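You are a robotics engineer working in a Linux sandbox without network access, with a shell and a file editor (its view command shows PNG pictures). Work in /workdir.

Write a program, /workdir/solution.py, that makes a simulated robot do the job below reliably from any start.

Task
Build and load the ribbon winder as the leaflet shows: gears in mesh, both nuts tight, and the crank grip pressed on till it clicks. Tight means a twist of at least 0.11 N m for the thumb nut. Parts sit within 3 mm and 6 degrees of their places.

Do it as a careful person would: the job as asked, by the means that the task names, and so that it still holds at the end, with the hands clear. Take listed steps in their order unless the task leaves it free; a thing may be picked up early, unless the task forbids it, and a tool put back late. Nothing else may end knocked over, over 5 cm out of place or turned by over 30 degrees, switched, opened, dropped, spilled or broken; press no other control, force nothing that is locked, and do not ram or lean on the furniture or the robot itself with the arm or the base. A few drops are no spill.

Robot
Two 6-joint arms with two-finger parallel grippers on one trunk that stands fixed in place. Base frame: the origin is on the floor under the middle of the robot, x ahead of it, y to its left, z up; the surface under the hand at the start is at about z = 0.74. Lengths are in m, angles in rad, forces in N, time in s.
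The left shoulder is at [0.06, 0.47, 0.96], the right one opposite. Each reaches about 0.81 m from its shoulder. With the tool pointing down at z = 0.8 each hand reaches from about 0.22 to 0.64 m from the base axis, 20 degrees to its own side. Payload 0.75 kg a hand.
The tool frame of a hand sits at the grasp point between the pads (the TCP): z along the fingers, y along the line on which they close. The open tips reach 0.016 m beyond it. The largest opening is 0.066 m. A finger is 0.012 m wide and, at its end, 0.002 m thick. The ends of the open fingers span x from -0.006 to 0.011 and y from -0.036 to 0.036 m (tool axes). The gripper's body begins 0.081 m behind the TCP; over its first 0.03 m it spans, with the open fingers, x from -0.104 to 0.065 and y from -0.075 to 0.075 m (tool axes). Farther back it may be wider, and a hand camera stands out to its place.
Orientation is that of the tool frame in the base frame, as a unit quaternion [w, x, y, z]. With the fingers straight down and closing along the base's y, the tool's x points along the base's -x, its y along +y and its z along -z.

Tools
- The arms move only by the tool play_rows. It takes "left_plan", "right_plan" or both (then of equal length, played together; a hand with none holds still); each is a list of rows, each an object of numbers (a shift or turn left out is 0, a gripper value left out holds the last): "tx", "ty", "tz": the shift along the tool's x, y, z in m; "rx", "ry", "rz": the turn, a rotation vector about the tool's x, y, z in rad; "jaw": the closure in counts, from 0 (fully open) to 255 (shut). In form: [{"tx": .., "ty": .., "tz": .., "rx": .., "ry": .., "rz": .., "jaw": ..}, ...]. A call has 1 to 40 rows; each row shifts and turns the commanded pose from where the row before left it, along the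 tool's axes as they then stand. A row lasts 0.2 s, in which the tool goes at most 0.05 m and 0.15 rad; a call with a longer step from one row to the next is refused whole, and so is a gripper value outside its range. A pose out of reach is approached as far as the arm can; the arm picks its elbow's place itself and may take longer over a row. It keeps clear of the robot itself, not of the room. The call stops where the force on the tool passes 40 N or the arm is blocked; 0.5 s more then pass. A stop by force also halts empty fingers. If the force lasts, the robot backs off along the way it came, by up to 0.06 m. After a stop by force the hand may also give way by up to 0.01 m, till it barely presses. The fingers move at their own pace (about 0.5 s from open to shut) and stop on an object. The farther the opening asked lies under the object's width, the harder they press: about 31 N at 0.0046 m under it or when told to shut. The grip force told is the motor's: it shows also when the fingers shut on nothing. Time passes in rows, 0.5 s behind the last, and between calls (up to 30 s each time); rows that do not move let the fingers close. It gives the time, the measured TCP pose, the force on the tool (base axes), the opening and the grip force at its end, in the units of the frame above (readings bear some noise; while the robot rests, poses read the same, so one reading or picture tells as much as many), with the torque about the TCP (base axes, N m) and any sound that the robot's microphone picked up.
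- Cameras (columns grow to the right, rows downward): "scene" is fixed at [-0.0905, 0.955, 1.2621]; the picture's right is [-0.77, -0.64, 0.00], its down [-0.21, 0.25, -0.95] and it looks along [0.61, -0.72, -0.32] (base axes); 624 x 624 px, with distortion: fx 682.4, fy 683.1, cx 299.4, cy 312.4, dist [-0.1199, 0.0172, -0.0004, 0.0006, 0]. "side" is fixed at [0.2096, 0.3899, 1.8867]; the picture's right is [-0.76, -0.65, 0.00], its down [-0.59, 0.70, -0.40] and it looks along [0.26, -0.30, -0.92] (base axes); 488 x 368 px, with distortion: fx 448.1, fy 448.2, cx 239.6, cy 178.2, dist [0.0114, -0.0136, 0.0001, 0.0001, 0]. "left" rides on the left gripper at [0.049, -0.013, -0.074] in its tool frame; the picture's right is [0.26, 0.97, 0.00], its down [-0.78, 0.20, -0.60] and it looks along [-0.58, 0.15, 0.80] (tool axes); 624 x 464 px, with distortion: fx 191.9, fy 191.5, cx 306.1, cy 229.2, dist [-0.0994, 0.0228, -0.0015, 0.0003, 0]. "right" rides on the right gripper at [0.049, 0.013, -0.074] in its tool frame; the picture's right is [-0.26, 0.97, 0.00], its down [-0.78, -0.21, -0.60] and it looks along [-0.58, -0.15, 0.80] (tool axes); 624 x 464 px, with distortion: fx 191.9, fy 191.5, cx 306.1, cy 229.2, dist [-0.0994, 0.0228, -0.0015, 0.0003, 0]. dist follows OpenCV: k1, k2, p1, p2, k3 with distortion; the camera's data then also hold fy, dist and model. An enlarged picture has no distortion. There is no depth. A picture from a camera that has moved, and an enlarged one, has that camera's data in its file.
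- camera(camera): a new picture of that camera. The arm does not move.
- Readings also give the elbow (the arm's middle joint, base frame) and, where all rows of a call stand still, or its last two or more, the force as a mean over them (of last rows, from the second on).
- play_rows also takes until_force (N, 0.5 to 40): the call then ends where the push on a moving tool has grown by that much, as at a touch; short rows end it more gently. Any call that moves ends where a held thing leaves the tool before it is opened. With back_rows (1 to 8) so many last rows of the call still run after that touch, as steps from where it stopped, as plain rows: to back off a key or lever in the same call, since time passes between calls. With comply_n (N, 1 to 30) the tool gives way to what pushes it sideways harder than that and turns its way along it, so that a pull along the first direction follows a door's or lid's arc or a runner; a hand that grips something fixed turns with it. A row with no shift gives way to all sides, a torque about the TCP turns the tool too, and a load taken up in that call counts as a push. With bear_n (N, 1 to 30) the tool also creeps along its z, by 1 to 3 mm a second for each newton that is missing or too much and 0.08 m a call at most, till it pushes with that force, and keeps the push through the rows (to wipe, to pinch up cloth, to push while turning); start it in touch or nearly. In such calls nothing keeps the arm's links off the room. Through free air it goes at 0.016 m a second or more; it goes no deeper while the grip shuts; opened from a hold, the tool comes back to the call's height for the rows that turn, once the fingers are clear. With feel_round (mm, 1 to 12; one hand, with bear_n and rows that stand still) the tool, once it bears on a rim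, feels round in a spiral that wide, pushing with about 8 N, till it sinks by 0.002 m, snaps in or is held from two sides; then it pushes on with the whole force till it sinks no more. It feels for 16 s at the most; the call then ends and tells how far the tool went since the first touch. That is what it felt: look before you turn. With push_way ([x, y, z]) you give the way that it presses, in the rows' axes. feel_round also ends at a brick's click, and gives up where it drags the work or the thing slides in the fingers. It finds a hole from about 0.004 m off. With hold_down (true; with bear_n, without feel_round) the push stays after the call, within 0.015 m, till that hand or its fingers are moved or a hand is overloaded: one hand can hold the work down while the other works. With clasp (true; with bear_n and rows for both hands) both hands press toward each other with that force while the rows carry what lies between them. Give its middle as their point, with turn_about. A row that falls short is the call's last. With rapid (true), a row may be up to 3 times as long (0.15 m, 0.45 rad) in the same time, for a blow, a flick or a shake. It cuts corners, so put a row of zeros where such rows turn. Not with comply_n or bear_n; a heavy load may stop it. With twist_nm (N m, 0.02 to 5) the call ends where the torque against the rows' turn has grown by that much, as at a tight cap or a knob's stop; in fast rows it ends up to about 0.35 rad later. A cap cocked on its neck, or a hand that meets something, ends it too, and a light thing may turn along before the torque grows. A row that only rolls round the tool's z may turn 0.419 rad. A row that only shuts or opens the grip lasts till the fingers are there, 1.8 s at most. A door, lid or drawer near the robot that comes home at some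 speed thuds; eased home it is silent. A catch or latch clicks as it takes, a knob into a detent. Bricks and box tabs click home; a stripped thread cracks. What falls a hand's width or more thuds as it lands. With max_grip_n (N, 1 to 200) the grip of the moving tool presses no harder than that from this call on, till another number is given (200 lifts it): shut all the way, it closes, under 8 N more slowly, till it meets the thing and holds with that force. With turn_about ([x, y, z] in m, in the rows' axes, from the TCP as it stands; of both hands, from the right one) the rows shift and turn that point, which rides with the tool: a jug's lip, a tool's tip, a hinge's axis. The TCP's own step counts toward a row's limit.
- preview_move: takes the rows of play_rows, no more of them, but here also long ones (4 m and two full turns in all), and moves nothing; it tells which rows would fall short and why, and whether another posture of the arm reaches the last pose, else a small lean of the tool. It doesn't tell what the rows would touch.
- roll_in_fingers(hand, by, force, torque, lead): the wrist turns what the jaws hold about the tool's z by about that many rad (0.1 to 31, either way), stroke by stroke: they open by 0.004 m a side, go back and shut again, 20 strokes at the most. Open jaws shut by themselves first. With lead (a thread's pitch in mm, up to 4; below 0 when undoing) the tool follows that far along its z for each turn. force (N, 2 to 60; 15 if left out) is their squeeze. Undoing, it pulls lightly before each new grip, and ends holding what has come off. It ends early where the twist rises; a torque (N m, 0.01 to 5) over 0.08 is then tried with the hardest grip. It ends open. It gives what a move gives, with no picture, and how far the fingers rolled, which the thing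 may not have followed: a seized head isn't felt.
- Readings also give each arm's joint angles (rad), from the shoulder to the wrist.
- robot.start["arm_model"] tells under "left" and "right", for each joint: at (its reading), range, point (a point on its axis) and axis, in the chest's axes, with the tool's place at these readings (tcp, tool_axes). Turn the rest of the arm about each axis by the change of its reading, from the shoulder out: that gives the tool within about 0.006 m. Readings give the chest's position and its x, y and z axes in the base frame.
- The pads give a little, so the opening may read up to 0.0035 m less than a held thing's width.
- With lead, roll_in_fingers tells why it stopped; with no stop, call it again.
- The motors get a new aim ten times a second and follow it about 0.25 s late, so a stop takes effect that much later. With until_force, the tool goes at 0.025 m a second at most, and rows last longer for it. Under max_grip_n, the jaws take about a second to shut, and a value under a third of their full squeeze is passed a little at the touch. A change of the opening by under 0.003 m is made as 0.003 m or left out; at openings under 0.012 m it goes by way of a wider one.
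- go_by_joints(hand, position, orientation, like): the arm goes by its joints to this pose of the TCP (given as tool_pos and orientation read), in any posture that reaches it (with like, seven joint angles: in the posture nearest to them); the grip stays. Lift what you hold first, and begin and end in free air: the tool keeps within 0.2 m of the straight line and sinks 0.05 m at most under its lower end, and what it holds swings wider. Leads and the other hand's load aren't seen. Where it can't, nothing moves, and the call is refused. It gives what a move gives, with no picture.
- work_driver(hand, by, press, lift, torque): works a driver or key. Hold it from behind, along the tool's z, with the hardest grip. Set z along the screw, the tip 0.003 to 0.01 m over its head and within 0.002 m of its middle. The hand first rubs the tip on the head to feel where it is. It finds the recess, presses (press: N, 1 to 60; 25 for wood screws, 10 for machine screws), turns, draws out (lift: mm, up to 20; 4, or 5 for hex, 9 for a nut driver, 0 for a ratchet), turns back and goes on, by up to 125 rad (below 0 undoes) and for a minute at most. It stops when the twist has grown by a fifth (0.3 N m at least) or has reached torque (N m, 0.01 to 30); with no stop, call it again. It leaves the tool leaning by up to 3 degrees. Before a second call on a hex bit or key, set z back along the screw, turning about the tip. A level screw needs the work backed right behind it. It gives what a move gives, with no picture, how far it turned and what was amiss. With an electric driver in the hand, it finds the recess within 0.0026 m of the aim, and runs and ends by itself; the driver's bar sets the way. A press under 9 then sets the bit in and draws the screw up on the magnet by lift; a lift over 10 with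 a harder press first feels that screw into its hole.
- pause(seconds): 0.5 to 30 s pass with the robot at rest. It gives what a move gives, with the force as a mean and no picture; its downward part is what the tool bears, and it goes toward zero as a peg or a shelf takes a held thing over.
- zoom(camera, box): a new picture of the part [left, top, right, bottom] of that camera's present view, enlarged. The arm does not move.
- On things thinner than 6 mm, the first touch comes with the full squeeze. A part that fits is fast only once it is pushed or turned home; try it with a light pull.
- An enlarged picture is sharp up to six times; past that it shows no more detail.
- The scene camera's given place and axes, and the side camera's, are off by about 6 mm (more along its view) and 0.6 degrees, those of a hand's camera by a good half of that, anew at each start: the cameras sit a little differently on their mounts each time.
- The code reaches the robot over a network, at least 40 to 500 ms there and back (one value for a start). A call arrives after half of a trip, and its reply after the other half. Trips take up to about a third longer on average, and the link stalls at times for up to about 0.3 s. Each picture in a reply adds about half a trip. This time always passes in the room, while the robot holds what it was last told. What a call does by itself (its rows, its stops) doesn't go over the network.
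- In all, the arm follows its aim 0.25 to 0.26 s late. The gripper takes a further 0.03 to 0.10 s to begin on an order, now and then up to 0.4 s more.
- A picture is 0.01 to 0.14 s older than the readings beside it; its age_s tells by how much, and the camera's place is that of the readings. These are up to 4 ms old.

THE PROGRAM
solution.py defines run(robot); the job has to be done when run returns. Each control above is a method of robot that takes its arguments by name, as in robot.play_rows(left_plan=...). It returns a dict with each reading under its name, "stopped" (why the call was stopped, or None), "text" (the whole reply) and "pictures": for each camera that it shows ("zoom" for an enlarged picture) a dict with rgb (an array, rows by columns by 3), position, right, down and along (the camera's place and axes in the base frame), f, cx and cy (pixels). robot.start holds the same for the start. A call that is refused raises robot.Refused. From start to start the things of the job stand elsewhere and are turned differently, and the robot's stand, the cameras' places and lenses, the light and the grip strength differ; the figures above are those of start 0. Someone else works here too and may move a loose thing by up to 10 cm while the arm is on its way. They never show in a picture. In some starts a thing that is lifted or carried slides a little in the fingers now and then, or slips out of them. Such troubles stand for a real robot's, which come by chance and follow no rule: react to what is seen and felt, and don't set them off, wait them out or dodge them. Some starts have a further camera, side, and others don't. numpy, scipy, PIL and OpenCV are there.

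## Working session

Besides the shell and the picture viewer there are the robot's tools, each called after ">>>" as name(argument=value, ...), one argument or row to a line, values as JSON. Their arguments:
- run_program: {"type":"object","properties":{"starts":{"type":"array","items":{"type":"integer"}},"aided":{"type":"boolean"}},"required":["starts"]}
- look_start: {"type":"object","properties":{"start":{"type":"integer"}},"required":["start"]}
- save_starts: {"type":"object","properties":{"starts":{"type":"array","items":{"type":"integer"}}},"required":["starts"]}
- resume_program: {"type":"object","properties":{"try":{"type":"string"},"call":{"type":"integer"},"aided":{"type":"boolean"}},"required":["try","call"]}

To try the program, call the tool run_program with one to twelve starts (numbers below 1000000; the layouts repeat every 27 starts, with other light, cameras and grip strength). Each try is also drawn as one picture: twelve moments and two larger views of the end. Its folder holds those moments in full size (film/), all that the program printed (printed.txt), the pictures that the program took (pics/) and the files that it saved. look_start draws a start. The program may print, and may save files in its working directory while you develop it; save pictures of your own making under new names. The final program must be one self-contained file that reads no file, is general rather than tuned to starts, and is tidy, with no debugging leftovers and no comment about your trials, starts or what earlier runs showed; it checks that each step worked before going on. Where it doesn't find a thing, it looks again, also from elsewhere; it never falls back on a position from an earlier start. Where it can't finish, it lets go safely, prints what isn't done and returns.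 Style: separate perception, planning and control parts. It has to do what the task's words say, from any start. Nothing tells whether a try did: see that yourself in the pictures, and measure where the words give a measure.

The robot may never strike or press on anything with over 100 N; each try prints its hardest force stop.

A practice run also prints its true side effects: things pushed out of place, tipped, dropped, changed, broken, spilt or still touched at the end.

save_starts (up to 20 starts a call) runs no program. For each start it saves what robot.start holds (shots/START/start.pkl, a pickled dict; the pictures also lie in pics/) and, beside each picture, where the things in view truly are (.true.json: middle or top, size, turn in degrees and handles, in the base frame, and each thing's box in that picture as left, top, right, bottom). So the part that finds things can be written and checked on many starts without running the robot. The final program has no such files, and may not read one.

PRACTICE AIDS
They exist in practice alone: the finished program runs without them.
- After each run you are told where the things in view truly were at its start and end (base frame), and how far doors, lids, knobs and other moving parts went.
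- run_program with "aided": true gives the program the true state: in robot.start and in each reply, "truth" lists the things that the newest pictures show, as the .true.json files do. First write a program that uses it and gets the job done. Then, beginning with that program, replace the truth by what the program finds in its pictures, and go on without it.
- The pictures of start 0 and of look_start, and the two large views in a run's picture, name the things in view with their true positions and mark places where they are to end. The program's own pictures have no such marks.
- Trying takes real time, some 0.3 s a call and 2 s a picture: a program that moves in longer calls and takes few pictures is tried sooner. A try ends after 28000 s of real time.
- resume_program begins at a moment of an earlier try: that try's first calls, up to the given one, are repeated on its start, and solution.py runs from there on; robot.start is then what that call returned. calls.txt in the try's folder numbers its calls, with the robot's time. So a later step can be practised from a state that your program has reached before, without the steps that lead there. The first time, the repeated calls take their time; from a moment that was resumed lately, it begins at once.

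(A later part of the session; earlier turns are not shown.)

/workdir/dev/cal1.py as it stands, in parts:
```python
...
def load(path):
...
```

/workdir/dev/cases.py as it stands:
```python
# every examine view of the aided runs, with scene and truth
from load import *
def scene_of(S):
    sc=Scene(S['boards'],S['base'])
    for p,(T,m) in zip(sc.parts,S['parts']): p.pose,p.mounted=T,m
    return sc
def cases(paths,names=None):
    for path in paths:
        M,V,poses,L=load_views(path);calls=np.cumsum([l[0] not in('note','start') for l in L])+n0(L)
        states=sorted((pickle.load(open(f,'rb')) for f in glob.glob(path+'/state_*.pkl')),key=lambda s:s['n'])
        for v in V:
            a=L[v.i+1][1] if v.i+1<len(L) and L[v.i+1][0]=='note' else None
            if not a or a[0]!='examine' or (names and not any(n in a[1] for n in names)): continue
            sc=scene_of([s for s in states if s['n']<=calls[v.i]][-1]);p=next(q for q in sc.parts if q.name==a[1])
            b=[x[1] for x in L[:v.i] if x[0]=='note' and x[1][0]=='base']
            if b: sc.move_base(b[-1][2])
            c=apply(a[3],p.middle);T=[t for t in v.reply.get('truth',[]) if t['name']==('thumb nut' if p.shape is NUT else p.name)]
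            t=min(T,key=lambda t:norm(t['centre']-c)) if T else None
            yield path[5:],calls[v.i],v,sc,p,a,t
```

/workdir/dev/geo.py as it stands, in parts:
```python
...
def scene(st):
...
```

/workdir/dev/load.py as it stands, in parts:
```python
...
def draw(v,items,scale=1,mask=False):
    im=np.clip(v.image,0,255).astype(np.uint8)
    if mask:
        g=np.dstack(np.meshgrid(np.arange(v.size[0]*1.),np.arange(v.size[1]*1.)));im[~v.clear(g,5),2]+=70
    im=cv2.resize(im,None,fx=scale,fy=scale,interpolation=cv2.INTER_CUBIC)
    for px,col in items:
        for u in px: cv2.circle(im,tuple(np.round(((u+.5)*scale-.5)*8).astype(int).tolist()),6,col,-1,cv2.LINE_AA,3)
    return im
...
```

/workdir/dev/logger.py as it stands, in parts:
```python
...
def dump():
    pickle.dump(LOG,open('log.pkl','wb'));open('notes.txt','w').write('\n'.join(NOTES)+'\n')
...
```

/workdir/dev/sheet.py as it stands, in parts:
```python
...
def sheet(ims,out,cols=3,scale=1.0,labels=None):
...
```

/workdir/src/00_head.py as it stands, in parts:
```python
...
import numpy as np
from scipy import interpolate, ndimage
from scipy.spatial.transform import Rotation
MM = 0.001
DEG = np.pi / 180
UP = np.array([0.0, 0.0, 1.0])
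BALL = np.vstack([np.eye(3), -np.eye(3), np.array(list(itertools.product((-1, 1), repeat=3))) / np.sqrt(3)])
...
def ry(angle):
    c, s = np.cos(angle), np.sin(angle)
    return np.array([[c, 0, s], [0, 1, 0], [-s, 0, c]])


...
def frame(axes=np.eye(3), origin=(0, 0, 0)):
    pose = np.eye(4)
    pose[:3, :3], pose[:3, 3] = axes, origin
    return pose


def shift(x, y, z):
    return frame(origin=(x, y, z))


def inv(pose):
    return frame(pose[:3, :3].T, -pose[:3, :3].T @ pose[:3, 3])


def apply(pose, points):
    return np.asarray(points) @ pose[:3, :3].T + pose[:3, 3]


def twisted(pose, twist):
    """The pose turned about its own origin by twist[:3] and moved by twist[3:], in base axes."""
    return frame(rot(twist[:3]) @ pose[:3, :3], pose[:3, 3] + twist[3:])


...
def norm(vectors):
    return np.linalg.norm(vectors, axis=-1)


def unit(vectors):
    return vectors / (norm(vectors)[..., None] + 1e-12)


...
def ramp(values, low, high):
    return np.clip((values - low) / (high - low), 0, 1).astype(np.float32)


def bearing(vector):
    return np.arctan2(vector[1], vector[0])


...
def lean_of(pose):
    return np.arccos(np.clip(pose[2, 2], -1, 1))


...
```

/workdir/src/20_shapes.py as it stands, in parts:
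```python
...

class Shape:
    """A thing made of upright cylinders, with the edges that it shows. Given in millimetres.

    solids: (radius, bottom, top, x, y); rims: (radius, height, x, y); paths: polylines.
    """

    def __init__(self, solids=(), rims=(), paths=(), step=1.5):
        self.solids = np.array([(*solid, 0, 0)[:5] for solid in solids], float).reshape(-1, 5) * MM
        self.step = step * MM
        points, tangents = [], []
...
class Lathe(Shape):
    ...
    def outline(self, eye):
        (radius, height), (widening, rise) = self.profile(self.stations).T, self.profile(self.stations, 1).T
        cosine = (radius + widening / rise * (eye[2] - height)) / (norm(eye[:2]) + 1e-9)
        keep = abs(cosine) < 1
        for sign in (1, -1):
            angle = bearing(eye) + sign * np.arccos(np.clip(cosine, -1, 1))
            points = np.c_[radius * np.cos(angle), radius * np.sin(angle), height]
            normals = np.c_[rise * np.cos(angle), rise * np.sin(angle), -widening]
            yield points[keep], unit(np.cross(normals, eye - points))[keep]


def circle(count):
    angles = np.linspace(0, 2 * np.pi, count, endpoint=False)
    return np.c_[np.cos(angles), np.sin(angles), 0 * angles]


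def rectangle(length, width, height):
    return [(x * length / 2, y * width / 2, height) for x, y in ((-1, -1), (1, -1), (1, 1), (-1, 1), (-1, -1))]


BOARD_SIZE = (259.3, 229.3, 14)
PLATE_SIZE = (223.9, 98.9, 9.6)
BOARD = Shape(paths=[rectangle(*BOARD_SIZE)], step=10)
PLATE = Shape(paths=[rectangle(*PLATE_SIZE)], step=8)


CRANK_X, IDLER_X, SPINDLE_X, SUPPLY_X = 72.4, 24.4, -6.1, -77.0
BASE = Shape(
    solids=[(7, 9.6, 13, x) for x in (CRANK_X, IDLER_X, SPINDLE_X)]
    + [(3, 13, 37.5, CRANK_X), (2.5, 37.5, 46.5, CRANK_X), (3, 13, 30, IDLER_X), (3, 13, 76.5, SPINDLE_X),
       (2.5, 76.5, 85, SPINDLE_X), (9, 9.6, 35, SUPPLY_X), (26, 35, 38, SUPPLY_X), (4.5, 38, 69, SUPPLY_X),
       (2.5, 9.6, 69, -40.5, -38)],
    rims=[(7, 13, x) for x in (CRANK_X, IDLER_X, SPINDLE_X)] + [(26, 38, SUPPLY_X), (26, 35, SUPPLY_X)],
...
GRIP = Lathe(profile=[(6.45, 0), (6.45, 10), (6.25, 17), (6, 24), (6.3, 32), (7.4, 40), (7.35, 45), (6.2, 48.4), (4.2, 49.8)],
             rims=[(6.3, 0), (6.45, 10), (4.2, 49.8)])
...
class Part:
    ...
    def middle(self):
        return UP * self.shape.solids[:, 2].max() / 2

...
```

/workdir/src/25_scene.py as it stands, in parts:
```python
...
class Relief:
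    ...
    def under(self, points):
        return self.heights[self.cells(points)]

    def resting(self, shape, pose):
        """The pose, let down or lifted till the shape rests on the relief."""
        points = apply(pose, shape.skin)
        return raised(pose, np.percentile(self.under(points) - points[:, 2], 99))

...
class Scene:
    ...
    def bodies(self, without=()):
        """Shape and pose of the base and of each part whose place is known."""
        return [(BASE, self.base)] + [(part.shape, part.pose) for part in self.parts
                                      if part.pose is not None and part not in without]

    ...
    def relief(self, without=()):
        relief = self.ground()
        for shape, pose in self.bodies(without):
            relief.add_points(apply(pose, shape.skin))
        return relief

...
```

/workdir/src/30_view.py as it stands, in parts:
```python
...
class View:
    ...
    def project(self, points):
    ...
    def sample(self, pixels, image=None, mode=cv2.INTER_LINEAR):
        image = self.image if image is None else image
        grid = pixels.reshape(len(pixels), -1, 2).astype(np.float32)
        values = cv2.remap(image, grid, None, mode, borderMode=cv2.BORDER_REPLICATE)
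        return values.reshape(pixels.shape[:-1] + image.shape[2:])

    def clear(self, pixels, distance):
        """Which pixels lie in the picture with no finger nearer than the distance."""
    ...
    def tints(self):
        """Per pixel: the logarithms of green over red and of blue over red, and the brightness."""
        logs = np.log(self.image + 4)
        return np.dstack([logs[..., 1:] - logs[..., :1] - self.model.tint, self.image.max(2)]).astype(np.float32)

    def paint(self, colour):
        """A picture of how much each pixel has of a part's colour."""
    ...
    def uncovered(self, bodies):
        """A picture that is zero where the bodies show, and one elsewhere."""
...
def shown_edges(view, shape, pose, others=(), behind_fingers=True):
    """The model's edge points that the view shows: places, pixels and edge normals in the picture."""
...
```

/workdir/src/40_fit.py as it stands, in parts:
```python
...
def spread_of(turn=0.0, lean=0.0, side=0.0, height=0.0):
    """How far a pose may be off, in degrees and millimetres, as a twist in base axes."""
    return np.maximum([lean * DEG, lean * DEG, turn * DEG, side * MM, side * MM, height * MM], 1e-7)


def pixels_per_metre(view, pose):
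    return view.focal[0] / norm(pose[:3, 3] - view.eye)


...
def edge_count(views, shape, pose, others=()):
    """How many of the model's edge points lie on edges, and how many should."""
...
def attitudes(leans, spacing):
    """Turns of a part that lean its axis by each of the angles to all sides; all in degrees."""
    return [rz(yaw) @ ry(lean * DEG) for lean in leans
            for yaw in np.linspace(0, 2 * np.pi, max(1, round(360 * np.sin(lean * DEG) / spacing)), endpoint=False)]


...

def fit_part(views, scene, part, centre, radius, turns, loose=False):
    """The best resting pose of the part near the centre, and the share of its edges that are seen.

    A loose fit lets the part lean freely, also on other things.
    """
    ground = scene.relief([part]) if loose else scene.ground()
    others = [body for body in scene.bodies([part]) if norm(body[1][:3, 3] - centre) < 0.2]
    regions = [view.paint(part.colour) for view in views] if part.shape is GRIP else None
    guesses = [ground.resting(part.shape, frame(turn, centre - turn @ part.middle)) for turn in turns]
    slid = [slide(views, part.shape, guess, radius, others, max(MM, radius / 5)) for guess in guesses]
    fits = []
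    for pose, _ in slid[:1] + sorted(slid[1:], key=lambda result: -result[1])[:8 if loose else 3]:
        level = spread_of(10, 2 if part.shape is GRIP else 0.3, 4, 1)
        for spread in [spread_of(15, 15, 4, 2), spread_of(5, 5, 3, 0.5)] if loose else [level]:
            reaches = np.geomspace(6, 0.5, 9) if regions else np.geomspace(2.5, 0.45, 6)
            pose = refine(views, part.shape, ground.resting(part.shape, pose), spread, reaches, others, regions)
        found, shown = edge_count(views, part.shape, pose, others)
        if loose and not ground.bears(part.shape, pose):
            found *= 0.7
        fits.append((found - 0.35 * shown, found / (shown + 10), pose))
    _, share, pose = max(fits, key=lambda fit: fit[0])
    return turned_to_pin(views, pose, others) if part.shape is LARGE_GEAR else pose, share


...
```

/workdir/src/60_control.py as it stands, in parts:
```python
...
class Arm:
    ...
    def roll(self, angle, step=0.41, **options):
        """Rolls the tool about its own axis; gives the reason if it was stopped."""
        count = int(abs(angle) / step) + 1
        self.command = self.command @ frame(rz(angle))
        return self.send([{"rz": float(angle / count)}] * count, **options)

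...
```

View /tmp/a.png

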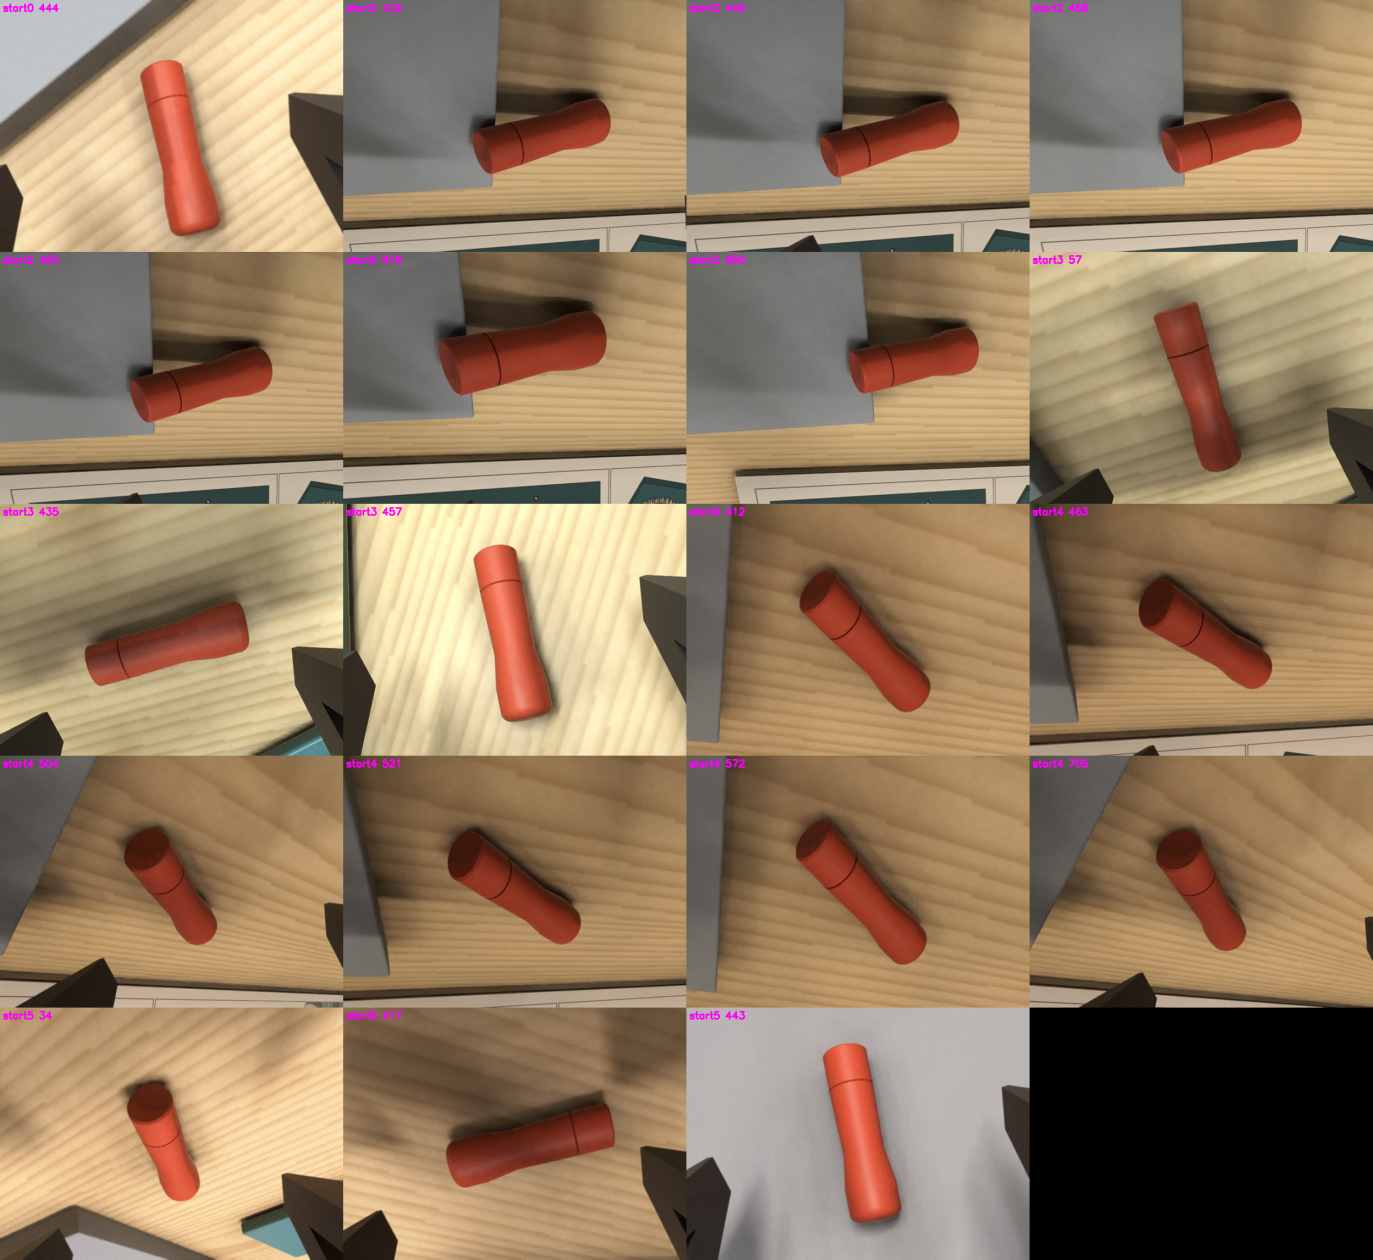

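```bash
cd /workdir; cat > dev/t.py <<'E'
from cases import *
K=pickle.load(open('/tmp/gripcases.pkl','rb'))
ims=[];lab=[]
for path,n,v,sc,p,a,t in K:
    if (path[4:],n) not in (('start2',432),('start4',412),('start3',57),('start4',504)): continue
    g=v.tints()[...,0]
    ims+=[draw(v,[(shown_edges(v,GRIP,a[3])[1],(0,255,0))]),np.uint8(np.dstack([v.paint('red')*255]*3)),cv2.applyColorMap(np.uint8(ramp(-g,0,1.5)*255),cv2.COLORMAP_JET)[...,::-1].copy()];lab+=[str(n)]*3
sheet(ims,'/tmp/a.png',3,.62,lab)
E
python dev/t.py
```

```text
(no output)
```

View /tmp/a.png

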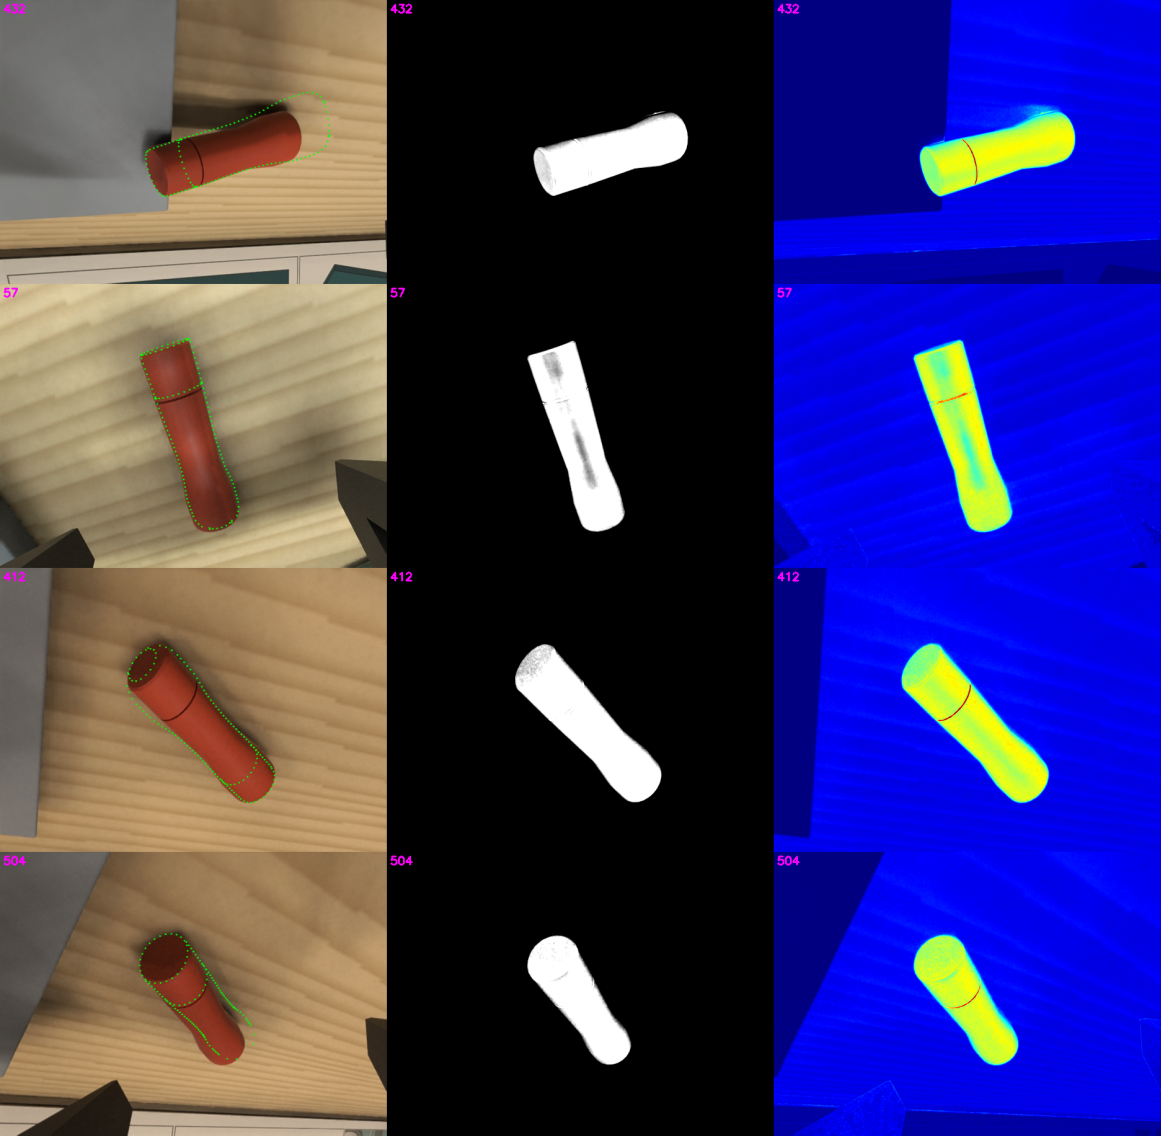

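```bash
cd /workdir; ls runs | awk -F_ '{a[$1]=a[$1]" "substr($2,6)} END{for(k in a) print k,a[k]}' | sort | tr '\n' ';'; echo; cat dev/t2.py dev/t3.py; python - <<'E'
import json,glob
for k in range(20):
    T={}
    for f in glob.glob('shots/%d/pics/*.true.json'%k):
        d=json.load(open(f));d=d if isinstance(d,list) else d.get('things',d)
        for t in d: T[(t['name'],tuple(t['centre']))]=t
    print(k,' | '.join('%s %.3f %.3f %.3f y%s t%s'%(n[6:],*c,t.get('yaw'),t.get('tilt')) for (n,c),t in sorted(T.items()) if n in('crank grip','thumb nut')), [(n,t.get('tilt')) for (n,c),t in T.items() if n not in('crank grip','thumb nut') and (t.get('tilt') or 0)>3])
E
```

```text
002  0;003  0;004  1 6;005  13 3 6 7;006  13;007  0 1 10 2 3 4 5 7 8 9;008  1 4;009  1 4;010  1;011  1;012  1;013  1;014  1;015  1;016  1;017  1;018  1;019  1;020  1;021  1;022  1;023  1;024  1;025  1;026  1;027  1;028  1;029  1;030  1;031  1;032  1;033  1;034  0 1;035  2 3 4 5 6 7;
from load import *
S=pickle.load(open('dev/scenes007.pkl','rb'))
st=pickle.load(open('shots/0/start.pkl','rb'));M=[ArmModel(h,st) for h in SIDES]
def ds(T): return '%.0f/%.0f'%(np.arccos(-T[2,2])/DEG,wrap(yaw_of(T)+np.pi)/DEG)
for k in(4,2):
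    poses,base,P=S[k];sc=Scene(poses[:2],base);p=sc.parts[7];p.pose=P[7];sc.base=plan_drag(sc,M)[-1]
    print(p.centre,p.pose[:3,2],norm((p.centre-M[0].shoulder)[:2]),poses[0][:3,3],yaw_of(poses[0])/DEG);room=Room(sc.relief([p]));alone=Relief(0);alone.add_points(apply(p.pose,p.shape.skin));own=Room(alone,MARGINS[-1:])
    for g,w in grasps(p,False):
        for a in np.arange(-180,180,12)*DEG:
            T=p.pose@frame(rz(a))@g
            if T[2,2]<-.55 and abs(T[2,1])<.5 and strain(M[0],T)<9: print(ds(T),round(w/MM),'side %.2f'%T[2,1],'%.1f'%strain(M[0],T),room.clearance(T,w+OPENING),own.clearance(T,w+OPENING),own.clearance(T,w+RELEASE),'low %.1f'%((apply(T,gripper_skin(30))[:,2].min()-sc.table)/MM))
    for g,w in grasps(p,False):
        for a in np.arange(-180,180,12)*DEG:
            T=p.pose@frame(rz(a))@g
            if T[2,2]<-.55 and abs(T[2,1])<.15 and M[0].inverse(T) is not None: print(ds(T),round(w/MM),M[0].inverse(T),M[0].inverse(raised(T,.07)))
print(M[0].shoulder)
from load import *
D=pickle.load(open('/tmp/D.pkl','rb'))
G={'grav':(range(0,6),.005),'dir':(range(6,12),.003),'shoulder':(range(12,15),.003),'len':(range(15,18),.002),'scale':(range(18,24),.01),'f':([24],.01),'c':([25,26],1),'k':([27],.01)}
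for use in([],['edge'],*[['edge',g] for g in G],['edge','shoulder','dir'],['edge']+list(G)):
    X=[];c=[];Z=[]
    for p,R,b,err,poses,truth in D:
        s=np.full(R.shape[1],1e-9);s[:34]=np.r_[ERROR_SPREAD[:6],[.1*DEG]*3,[.1*MM]*3,ERROR_SPREAD[:6],[.1*DEG]*3,[.1*MM]*3,[.5,.1,.1]*3,.01]
        for g in use:
            if g=='edge': s[94:99]=.002;s[99]=.3
            else:
                for k in G[g][0]: s[34+k]=s[64+k]=G[g][1]
        A=R*s/.7;x=s*np.linalg.solve(A.T@A+np.eye(len(s)),A.T@b/.7);c.append(np.std(b-R@x));X.append(x);Z.append(poses[0][2,3]+x[33]-.74)
    X=np.array(X);print(use,'rms %.3f'%np.mean(c),'z %.1f +- %.1f'%(np.mean(Z)*1e3,np.std(Z)*1e3))
    if use==['edge'] or len(use)>4: print('   ',X[:,94:100].mean(0)*1e3,X[:,94:100].std(0)*1e3)
    if len(use)==2:
        i=np.array(G[use[1]][0]);Y=np.r_[X[:,34+i],X[:,64+i]]*1e3;print('    ',Y.mean(0),Y.std(0))
0 grip 0.387 -0.277 0.747 y-113.0 t89 | nut 0.396 0.117 0.747 y170.0 t0 | nut 0.619 -0.313 0.760 y-154.0 t0 []
1 grip 0.385 -0.268 0.747 y-176.0 t89 | nut 0.440 -0.257 0.760 y-3.0 t0 | nut 0.532 -0.260 0.760 y-123.0 t0 []
2 grip 0.689 -0.101 0.754 y97.0 t110 | nut 0.537 -0.410 0.747 y39.0 t0 | nut 0.572 -0.249 0.760 y-61.0 t0 []
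3 grip 0.459 -0.201 0.747 y83.0 t89 | nut 0.416 0.032 0.747 y126.0 t0 | nut 0.501 -0.350 0.760 y90.0 t0 []
4 grip 0.637 -0.075 0.747 y152.0 t89 | nut 0.492 -0.192 0.760 y151.0 t0 | nut 0.554 -0.120 0.760 y-55.0 t0 []
5 grip 0.411 -0.172 0.747 y-119.0 t89 | nut 0.492 -0.347 0.760 y-91.0 t0 | nut 0.540 -0.272 0.760 y-70.0 t0 []
6 grip 0.419 -0.297 0.758 y162.0 t120 | nut 0.536 -0.283 0.760 y63.0 t0 | nut 0.716 -0.331 0.747 y29.0 t0 []
7 grip 0.392 -0.234 0.747 y177.0 t89 | nut 0.510 -0.227 0.760 y64.0 t0 | nut 0.690 -0.189 0.752 y59.0 t56 []
8 grip 0.435 -0.402 0.761 y158.0 t88 | nut 0.506 -0.410 0.760 y-141.0 t0 | nut 0.546 -0.457 0.760 y-106.0 t0 []
9 grip 0.594 -0.388 0.747 y-92.0 t89 | nut 0.437 -0.093 0.747 y18.0 t0 | nut 0.585 -0.268 0.760 y-2.0 t0 []
10 grip 0.702 -0.385 0.747 y121.0 t89 | nut 0.466 -0.375 0.750 y-133.0 t38 | nut 0.530 -0.287 0.760 y176.0 t0 []
11 grip 0.526 -0.383 0.747 y145.0 t89 | nut 0.438 0.104 0.747 y78.0 t0 | nut 0.531 -0.208 0.760 y-57.0 t0 []
12 grip 0.501 -0.316 0.761 y-126.0 t88 | nut 0.531 -0.246 0.760 y74.0 t0 | nut 0.623 -0.399 0.760 y-33.0 t0 []
13 grip 0.583 -0.501 0.747 y163.0 t89 | nut 0.550 -0.364 0.760 y-86.0 t0 | nut 0.674 -0.382 0.760 y-28.0 t0 []
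14 grip 0.615 -0.168 0.761 y-53.0 t88 | nut 0.427 -0.292 0.760 y118.0 t0 | nut 0.493 -0.308 0.760 y44.0 t0 []
15 grip 0.483 -0.256 0.761 y175.0 t88 | nut 0.503 -0.291 0.760 y-94.0 t0 | nut 0.707 -0.280 0.747 y-132.0 t0 []
16 grip 0.676 -0.114 0.747 y165.0 t89 | nut 0.446 -0.203 0.760 y-133.0 t0 | nut 0.585 -0.303 0.760 y-6.0 t0 []
17 grip 0.533 -0.187 0.761 y-93.0 t88 | nut 0.528 -0.253 0.760 y-167.0 t0 | nut 0.607 -0.373 0.760 y28.0 t0 []
18 grip 0.710 -0.268 0.747 y-145.0 t89 | nut 0.498 -0.281 0.760 y133.0 t0 | nut 0.543 -0.179 0.760 y165.0 t0 []
19 grip 0.719 -0.366 0.747 y130.0 t89 | nut 0.408 -0.341 0.747 y132.0 t0 | nut 0.566 -0.352 0.760 y-17.0 t0 []
```

```bash
cd /workdir; cp -r src /tmp/src_before; python - <<'E'
import re
p='src/20_shapes.py';s=open(p).read()
s=s.replace('''            yield points[keep], unit(np.cross(normals, eye - points))[keep]
''','''            yield points[keep], unit(np.cross(normals, eye - points))[keep]

    @functools.cached_property
    def field(self):
        """The distance from the surface, below zero inside, on a grid of heights and radii round the thing."""
        radius, height = self.profile(np.linspace(0, self.profile.x[-1], 500)).T
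        radii, heights = np.meshgrid(*(np.arange(low + FIELD_STEP / 2, 0.08, FIELD_STEP) for low in (0, -FIELD_RIM)))
        inside = radii < np.interp(heights, height, radius, 0, 0)
        cells = ndimage.distance_transform_edt(~inside) - ndimage.distance_transform_edt(inside)
        return np.float32((cells - 0.5 * np.sign(cells)) * FIELD_STEP)

    def passing(self, eye, rays):
        """How far each ray from the eye passes beside the thing; below zero where it goes through."""
        half = self.solids[:, 2].max() / 2
        depths = (rays @ (half * UP - eye))[:, None] + np.linspace(-half, half, 90)
        points = eye + rays[:, None] * depths[..., None]
        cells = np.array([points[..., 2] + FIELD_RIM, norm(points[..., :2])]) / FIELD_STEP - 0.5
        return ndimage.map_coordinates(self.field, cells, order=1, mode="nearest").min(1)
''')
s=s.replace('''class Shape:
''','''FIELD_STEP, FIELD_RIM = 0.1 * MM, 0.03


class Shape:
''',1)
open(p,'w').write(s)
p='src/00_head.py';s=open(p).read()
s=s.replace("from scipy import interpolate, ndimage","from scipy import interpolate, ndimage, optimize");open(p,'w').write(s)
p='src/40_fit.py';s=open(p).read()
s=s.replace('''def fit_part(views''','''def patch_outline(view, paint, visible, point, radius):
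    """Rays along the free outline of the largest patch of paint that comes within the radius of the point."""
    _, labels = cv2.connectedComponents(np.uint8(paint * visible > 0.5))
    near = view.sample(view.project(point + radius * np.vstack([BALL * share for share in np.linspace(0, 1, 6)])),
                       np.float32(labels), cv2.INTER_NEAREST)
    if not near.any():
        return np.zeros((0, 3))
    patch = np.uint8(labels == np.bincount(np.int32(near[near > 0])).argmax())
    border = max(cv2.findContours(patch, cv2.RETR_EXTERNAL, cv2.CHAIN_APPROX_NONE)[0], key=len)[:, 0].astype(float)
    outward = unit((np.roll(border, -2, 0) - np.roll(border, 2, 0)) @ [[0, 1], [-1, 0]])
    pixels = (border + 0.45 * outward)[view.sample(border + 3 * outward, visible) > 0.9]
    return view.rays(pixels[::len(pixels) // 70 + 1]) @ view.pose[:3, :3].T if len(pixels) > 10 else np.zeros((0, 3))


def fit_silhouette(views, scene, part, centre, radius):
    """The resting pose of a smoothly turned part whose silhouette is its patch of colour, and how well it fits."""
    ground, shape, seen = scene.relief([part]), part.shape, []
    others = [body for body in scene.bodies([part]) if body[0] is not BASE]
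    for view in views:
        pixels = np.dstack(np.meshgrid(*(np.arange(0.0, size) for size in view.size)))
        paint, visible = view.paint(part.colour), np.float32(view.uncovered(others) * view.clear(pixels, 9 - 1e-3))
        rays = patch_outline(view, paint, visible, centre, radius)
        if len(rays):
            seen.append((view, rays, max(0.25 * MM, 0.6 / pixels_per_metre(view, shift(*centre))), paint, visible))
    if not seen:
        return shift(*centre), 0
    skin = shape.skin[::5]
    halves = skin[:, 2] < part.middle[2], skin[:, 2] >= part.middle[2]

    def misses(pose):
        return np.hstack([shape.passing(apply(inv(pose), view.eye), rays @ pose[:3, :3]) / tolerance
                          for view, rays, tolerance, _, _ in seen])

    def errors(twist, start):
        pose = twisted(start, twist) @ shift(*-part.middle)
        points = apply(pose, skin)
        air = points[:, 2] - ground.under(points)
        return np.r_[misses(pose), [air[half].min() / MM for half in halves]]

    def share(pose):
        points = apply(pose, skin * (0.7, 0.7, 0.9) + 0.1 * part.middle)
        red = [np.maximum(*(view.sample(view.project(points), image) for image in (paint, 1 - visible))).mean()
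               for view, _, _, paint, visible in seen]
        return np.exp(-0.5 * misses(pose) ** 2).mean() * np.mean(red) ** 2

    view, rays = seen[0][:2]
    sight = unit(rays.mean(0))
    middles = [view.eye + sight * (scene.table + height * MM - view.eye[2]) / sight[2] for height in (7, 14, 21, 28)]
    starts = [frame(turn, middle) for turn in attitudes((0, 65, 89, 115), 30) for middle in middles]
    starts = sorted(starts, key=lambda start: np.minimum(abs(errors(np.zeros(6), start)), 12).sum())[:3]
    poses = []
    for start in starts + [start @ frame(ry(np.pi)) for start in starts]:
        twist = np.zeros(6)
        for loss, scale in (("soft_l1", 3), ("cauchy", 1.5)):
            twist = optimize.least_squares(errors, twist, args=(start,), loss=loss, f_scale=scale, max_nfev=12,
                                           x_scale=spread_of(1, 1, 0.4, 0.4)).x
        poses.append(twisted(start, twist) @ shift(*-part.middle))
    pose = max(poses, key=share)
    return pose, share(pose)


def fit_part(views''')
open(p,'w').write(s)
E
cat > dev/t.py <<'E'
from cases import *
K=pickle.load(open('/tmp/gripcases.pkl','rb'))
ims=[];lab=[];R=[]
for path,n,v,sc,p,a,t in K:
    t0=time.time();pose,s=fit_silhouette([v],sc,p,apply(a[3],p.middle),.02)
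    print(path,n,'%.2f'%s,(apply(pose,p.middle)-t['centre'])/MM,'az %.0f lean %.1f'%(bearing(pose[:3,2])/DEG,lean_of(pose)/DEG),t['yaw'],t['tilt'],'edges %.2f'%np.divide(*edge_count([v],GRIP,pose)),'%.1fs'%(time.time()-t0))
    ims.append(draw(v,[(shown_edges(v,GRIP,pose)[1],(0,255,0))]));lab.append('%s %d'%(path[4:],n));R.append(pose)
pickle.dump(R,open('/tmp/gripposes.pkl','wb'))
E
python dev/t.py
```

```text
034_start0 444 0.53 [-0.61 -0.11 -4.39] az 157 lean 92.3 -113.0 89 edges 0.75 1.7s
035_start2 432 0.83 [ 2.08 -5.73 -3.81] az 94 lean 105.9 96.0 109 edges 0.47 1.5s
035_start2 449 0.84 [ 1.45 -6.38 -3.84] az 94 lean 106.1 96.0 109 edges 0.47 1.3s
035_start2 466 0.81 [ 1.58 -6.3  -4.03] az 94 lean 105.7 96.0 109 edges 0.47 1.2s
035_start2 483 0.84 [ 1.68 -6.44 -4.17] az 94 lean 105.6 96.0 109 edges 0.46 1.3s
035_start2 616 0.82 [ 0.74 -6.56 -3.8 ] az 93 lean 105.6 96.0 109 edges 0.44 1.2s
035_start2 650 0.79 [ 1.56 -6.22 -3.98] az 91 lean 105.7 96.0 109 edges 0.55 1.3s
035_start3 57 0.78 [ 0.05  0.77 -2.35] az -2 lean 84.2 83.0 89 edges 0.64 1.2s
035_start3 435 0.60 [-0.25  0.89 -1.6 ] az 90 lean 89.1 172.0 89 edges 0.77 1.1s
035_start3 457 0.61 [ 1.11  0.28 -3.63] az 119 lean 90.4 38.0 89 edges 0.72 1.2s
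035_start4 412 0.86 [ 1.47  5.36 -4.97] az 56 lean 84.6 152.0 89 edges 0.65 1.3s
035_start4 463 0.76 [ 3.17  5.34 -5.  ] az 58 lean 84.6 152.0 89 edges 0.47 1.2s
035_start4 504 0.73 [ 3.2   6.88 -5.14] az 56 lean 84.9 152.0 89 edges 0.45 1.2s
035_start4 521 0.79 [ 2.95  5.25 -5.28] az 58 lean 84.6 152.0 89 edges 0.50 1.2s
035_start4 572 0.87 [ 1.93  5.35 -5.99] az 57 lean 83.0 152.0 89 edges 0.60 1.2s
035_start4 705 0.77 [ 2.07  6.47 -4.66] az 55 lean 85.7 152.0 89 edges 0.54 1.0s
035_start5 34 0.81 [ 3.9  -3.84 -0.7 ] az -20 lean 85.1 -119.0 89 edges 0.52 0.9s
035_start5 417 0.69 [ 1.12 -1.2   0.23] az -61 lean 84.6 -157.0 89 edges 0.62 0.8s
035_start5 443 0.53 [-0.98 -0.91  1.68] az -60 lean 91.5 39.0 89 edges 0.80 0.7s
```

```bash
cd /workdir; cat > dev/t.py <<'E'
from cases import *
K=pickle.load(open('/tmp/gripcases.pkl','rb'));R=pickle.load(open('/tmp/gripposes.pkl','rb'))
ims=[];lab=[]
for (path,n,v,sc,p,a,t),pose in zip(K,R):
    print(path,n,'table %.1f'%(sc.table/MM),'air %.1f'%((pose-sc.ground().resting(GRIP,pose))[2,3]/MM))
    if n not in (444,432,412,457,504,417): continue
    im=draw(v,[(shown_edges(v,GRIP,pose)[1],(0,255,0))],2);c=(v.project(apply(pose,p.middle))*2).astype(int)
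    im=cv2.copyMakeBorder(im,400,400,400,400,0)[c[1]+400-330:c[1]+400+330,c[0]+400-330:c[0]+400+330];ims.append(im.copy());lab.append(str(n))
sheet(ims,'/tmp/a.png',3,.7,lab)
E
python dev/t.py
```

```text
034_start0 444 table 738.2 air -2.9
035_start2 432 table 738.0 air -1.0
035_start2 449 table 738.0 air -1.0
035_start2 466 table 738.0 air -1.3
035_start2 483 table 738.0 air -1.5
035_start2 616 table 738.0 air -1.1
035_start2 650 table 738.0 air -1.2
035_start3 57 table 738.8 air -2.2
035_start3 435 table 738.8 air -0.2
035_start3 457 table 738.8 air -2.3
035_start4 412 table 737.8 air -3.6
035_start4 463 table 737.8 air -3.7
035_start4 504 table 737.8 air -3.7
035_start4 521 table 737.8 air -3.9
035_start4 572 table 737.8 air -5.2
035_start4 705 table 737.8 air -2.9
035_start5 34 table 743.2 air -4.6
035_start5 417 table 743.2 air -3.9
035_start5 443 table 743.2 air -1.7
```

View /tmp/a.png

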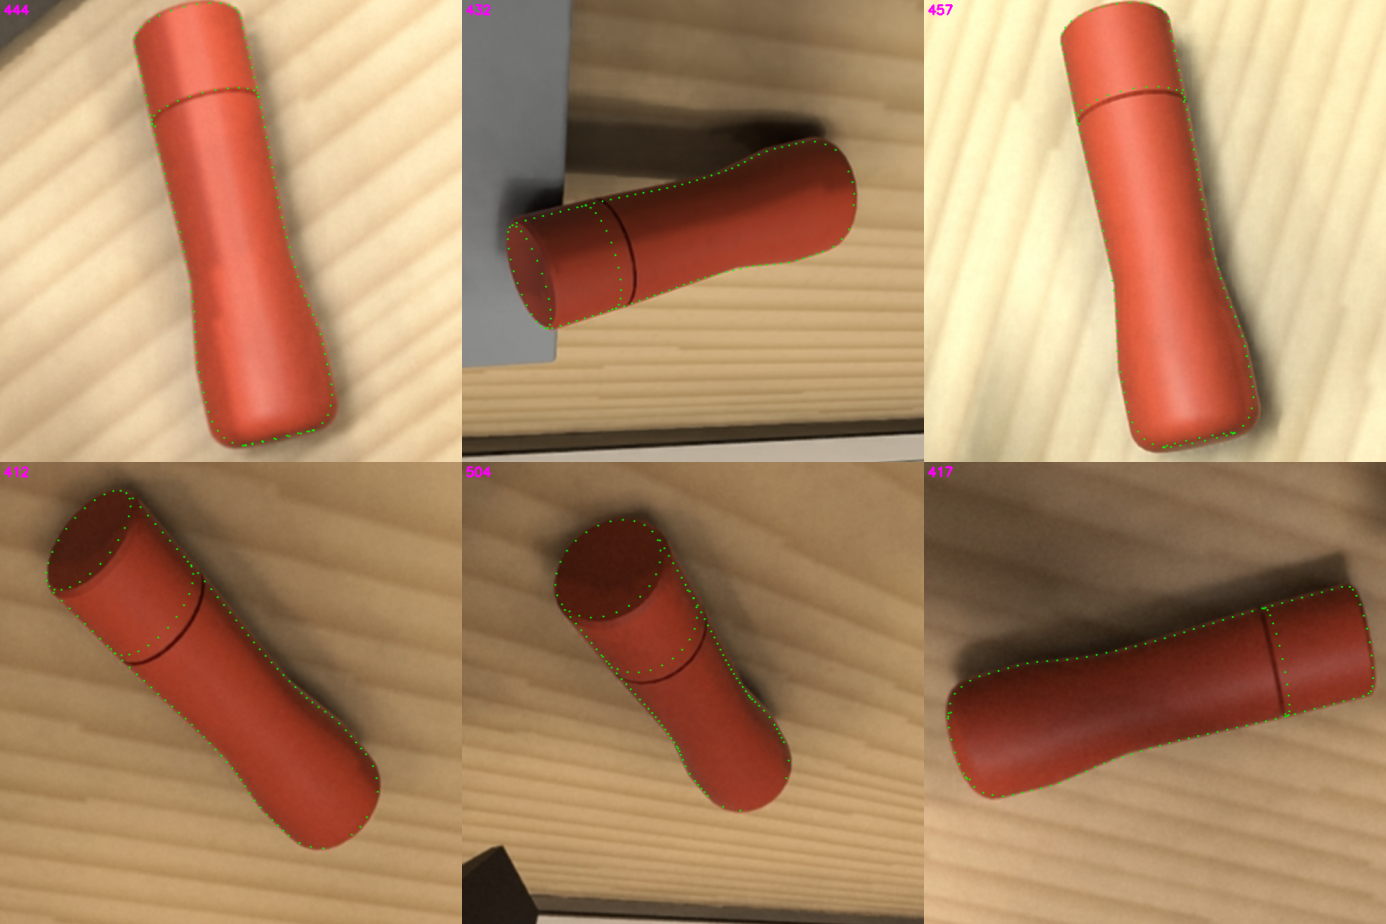

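```bash
cd /workdir; cat > dev/t.py <<'E'
from cases import *
K=pickle.load(open('/tmp/gripcases.pkl','rb'));R=pickle.load(open('/tmp/gripposes.pkl','rb'))
D=[]
for (path,n,v,sc,p,a,t),pose in zip(K,R):
    if n in(449,466,483,463,572,705): continue
    paint=v.paint('red');_,labels=cv2.connectedComponents(np.uint8(paint>.5));c=np.int32(v.project(apply(pose,p.middle)))
    patch=np.uint8(labels==labels[c[1],c[0]]);b=max(cv2.findContours(patch,0,1)[0],key=len)[:,0].astype(float)
    o=unit((np.roll(b,-3,0)-np.roll(b,3,0))@[[0,1],[-1,0]]);b,o=b[::5],o[::5]
    off=np.arange(-4,4.01,.25);line=b[:,None]+o[:,None]*off[:,None];col=v.sample(line)
    g=norm(ndimage.gaussian_filter1d(col,3,1,order=1,mode='nearest'));k=g.argmax(1);ok=(k>2)&(k<30)&(g.max(1)>2)
    print(n,'edge beyond border px %.2f +- %.2f, %d of %d'%(np.median(off[k][ok]),off[k][ok].std(),ok.sum(),len(ok)),'inside-check',v.sample(b+3*o,paint).mean().round(2))
    px=(b+o*off[k][:,None])[ok]
    D.append((v,v.rays(px)@v.pose[:3,:3].T,pose,sc,t))
Z=np.array([0,.8,5,11,16,21,26,30,34,38,41,44,46.5,48.5,49.5,50])
r0=np.interp(Z,[0,10,24,32,40,45,48.4,50],[6.2,6.45,6,6.3,7.4,7.35,6.2,4.2])
def sdf(P,r):
    prof=np.c_[np.r_[0,r,0],np.r_[0,Z,50]]*MM;a,b=prof[:-1],prof[1:];q=np.stack([norm(P[...,:2]),P[...,2]],-1)[...,None,:]
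    s=np.clip(((q-a)*(b-a)).sum(-1)/((b-a)**2).sum(-1),0,1);d=norm(q-a-s[...,None]*(b-a)).min(-1)
    return np.where(q[...,0,0]<np.interp(P[...,2],Z*MM,r*MM,0,0),-d,d)
r=r0.copy();poses=[d[2] for d in D]
for it in range(14):
    n=len(D);A=[];B=[]
    for i,(v,rays,_,sc,t) in enumerate(D):
        pose=poses[i];eye=apply(inv(pose),v.eye);lr=rays@pose[:3,:3];dep=(lr@(.025*UP-eye))[:,None]+np.linspace(-.026,.026,175)
        P=eye+lr[:,None]*dep[...,None];S=sdf(P,r);P=P[np.arange(len(P)),S.argmin(1)];e=S.min(1);W=apply(pose,P)
        J=np.zeros((len(P),6*n+len(r)))
        # distance gradient from a smoothed outward offset
        for k in range(6):
            tw=np.zeros(6);tw[k]=1e-3 if k<3 else 3e-5;p2=twisted(pose,tw);e2=apply(inv(p2),v.eye);l2=rays@p2[:3,:3]
            d2=dep[np.arange(len(P)),S.argmin(1)][:,None]+np.linspace(-3e-4,3e-4,13)
            base=sdf(eye+lr[:,None]*d2[...,None],r).min(1);J[:,6*i+k]=(sdf(e2+l2[:,None]*d2[...,None],r).min(1)-base)/tw[k]
        for k in range(len(r)):
            r2=r.copy();r2[k]+=.03;J[:,6*n+k]=(sdf(eye+lr[:,None]*d2[...,None],r2).min(1)-base)/.03
        w=1/np.sqrt(1+(base/1.5e-4)**2)/1e-4;A.append(J*w[:,None]);B.append(-base*w)
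        if abs(t['tilt']-89)<3:
            row=np.zeros(J.shape[1]);row[6*i:6*i+3]=unit(np.cross(UP,pose[:3,2]));A.append(row[None]/(.7*DEG)*3);B.append([(88.7*DEG-lean_of(pose))/(.7*DEG)*3])
    A=np.vstack(A);B=np.hstack(B);x=np.linalg.solve(A.T@A+np.diag(np.r_[np.tile([100]*3+[1e5]*3,n),[4]*len(r)]),A.T@B)
    poses=[twisted(p,x[6*i:6*i+6]) for i,p in enumerate(poses)];r+=x[6*n:]
print(np.std(B));print(np.c_[Z,r].T)
for (v,rays,_,sc,t),pose in zip(D,poses):
    # groove height
    zs=np.arange(8,14,.1)*MM;e=apply(inv(pose),v.eye);a=bearing(e)+np.linspace(-.6,.6,9)
    P=np.array([[np.r_[np.cos(b)*r[3]*MM,np.sin(b)*r[3]*MM,z] for b in a] for z in zs]);g=v.sample(v.project(apply(pose,P)))[...,0].mean(1)
    print((apply(pose,.025*UP)-t['centre'])/MM,'lean %.1f'%(lean_of(pose)/DEG),t['tilt'],'over table %.1f'%((apply(pose,.025*UP)[2]-sc.table)/MM),'groove %.1f'%(zs[g.argmin()]/MM))
E
python dev/t.py
```

```text
444 edge beyond border px 1.75 +- 0.44, 147 of 147 inside-check 0.0
432 edge beyond border px 1.50 +- 0.79, 88 of 117 inside-check 0.01
616 edge beyond border px 1.75 +- 0.68, 102 of 143 inside-check 0.03
650 edge beyond border px 1.50 +- 0.72, 80 of 112 inside-check 0.01
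57 edge beyond border px -2.62 +- 0.58, 16 of 432 inside-check 0.0
435 edge beyond border px 1.50 +- 0.65, 137 of 139 inside-check 0.0
457 edge beyond border px 1.50 +- 0.92, 146 of 148 inside-check 0.0
412 edge beyond border px 1.50 +- 0.64, 94 of 119 inside-check 0.0
504 edge beyond border px 2.00 +- 0.90, 65 of 99 inside-check 0.03
521 edge beyond border px 1.50 +- 0.62, 82 of 117 inside-check 0.02
34 edge beyond border px 2.00 +- 0.71, 95 of 97 inside-check 0.0
417 edge beyond border px 1.75 +- 0.66, 131 of 142 inside-check 0.0
443 edge beyond border px -2.25 +- 0.72, 6 of 432 inside-check 0.0
0.5563724892054203
[[ 0.    0.8   5.   11.   16.   21.   26.   30.   34.   38.   41.   44.   46.5  48.5  49.5  50.  ]
 [ 6.52  6.52  6.53  6.52  6.38  6.25  6.12  6.06  6.6   7.23  7.56  7.5   7.54  7.25  6.46  5.41]]
[-0.57 -0.14 -3.6 ] lean 88.7 89 over table 5.2 groove 10.7
[ 0.09 -6.47 -2.43] lean 109.4 109 over table 13.6 groove 10.9
[-0.18 -6.8  -3.08] lean 109.0 109 over table 12.9 groove 11.1
[ 1.33 -6.51 -3.74] lean 108.0 109 over table 12.3 groove 11.4
[ 9.35 10.12 46.47] lean 88.7 89 over table 54.7 groove 11.9
[-0.28  0.74 -1.69] lean 88.8 89 over table 6.5 groove 10.8
[ 0.86  0.38 -2.73] lean 88.3 89 over table 5.5 groove 10.9
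[ 0.53  4.9  -4.03] lean 88.6 89 over table 5.2 groove 10.9
[ 0.86  5.   -3.33] lean 88.6 89 over table 5.9 groove 10.8
[ 0.59  4.48 -3.74] lean 88.5 89 over table 5.5 groove 10.9
[ 1.6  -2.54  0.85] lean 88.3 89 over table 4.6 groove 10.7
[ 0.84 -1.17  0.44] lean 88.8 89 over table 4.2 groove 10.9
[-28.52 -16.25  21.53] lean 88.7 89 over table 39.3 groove 11.6
```

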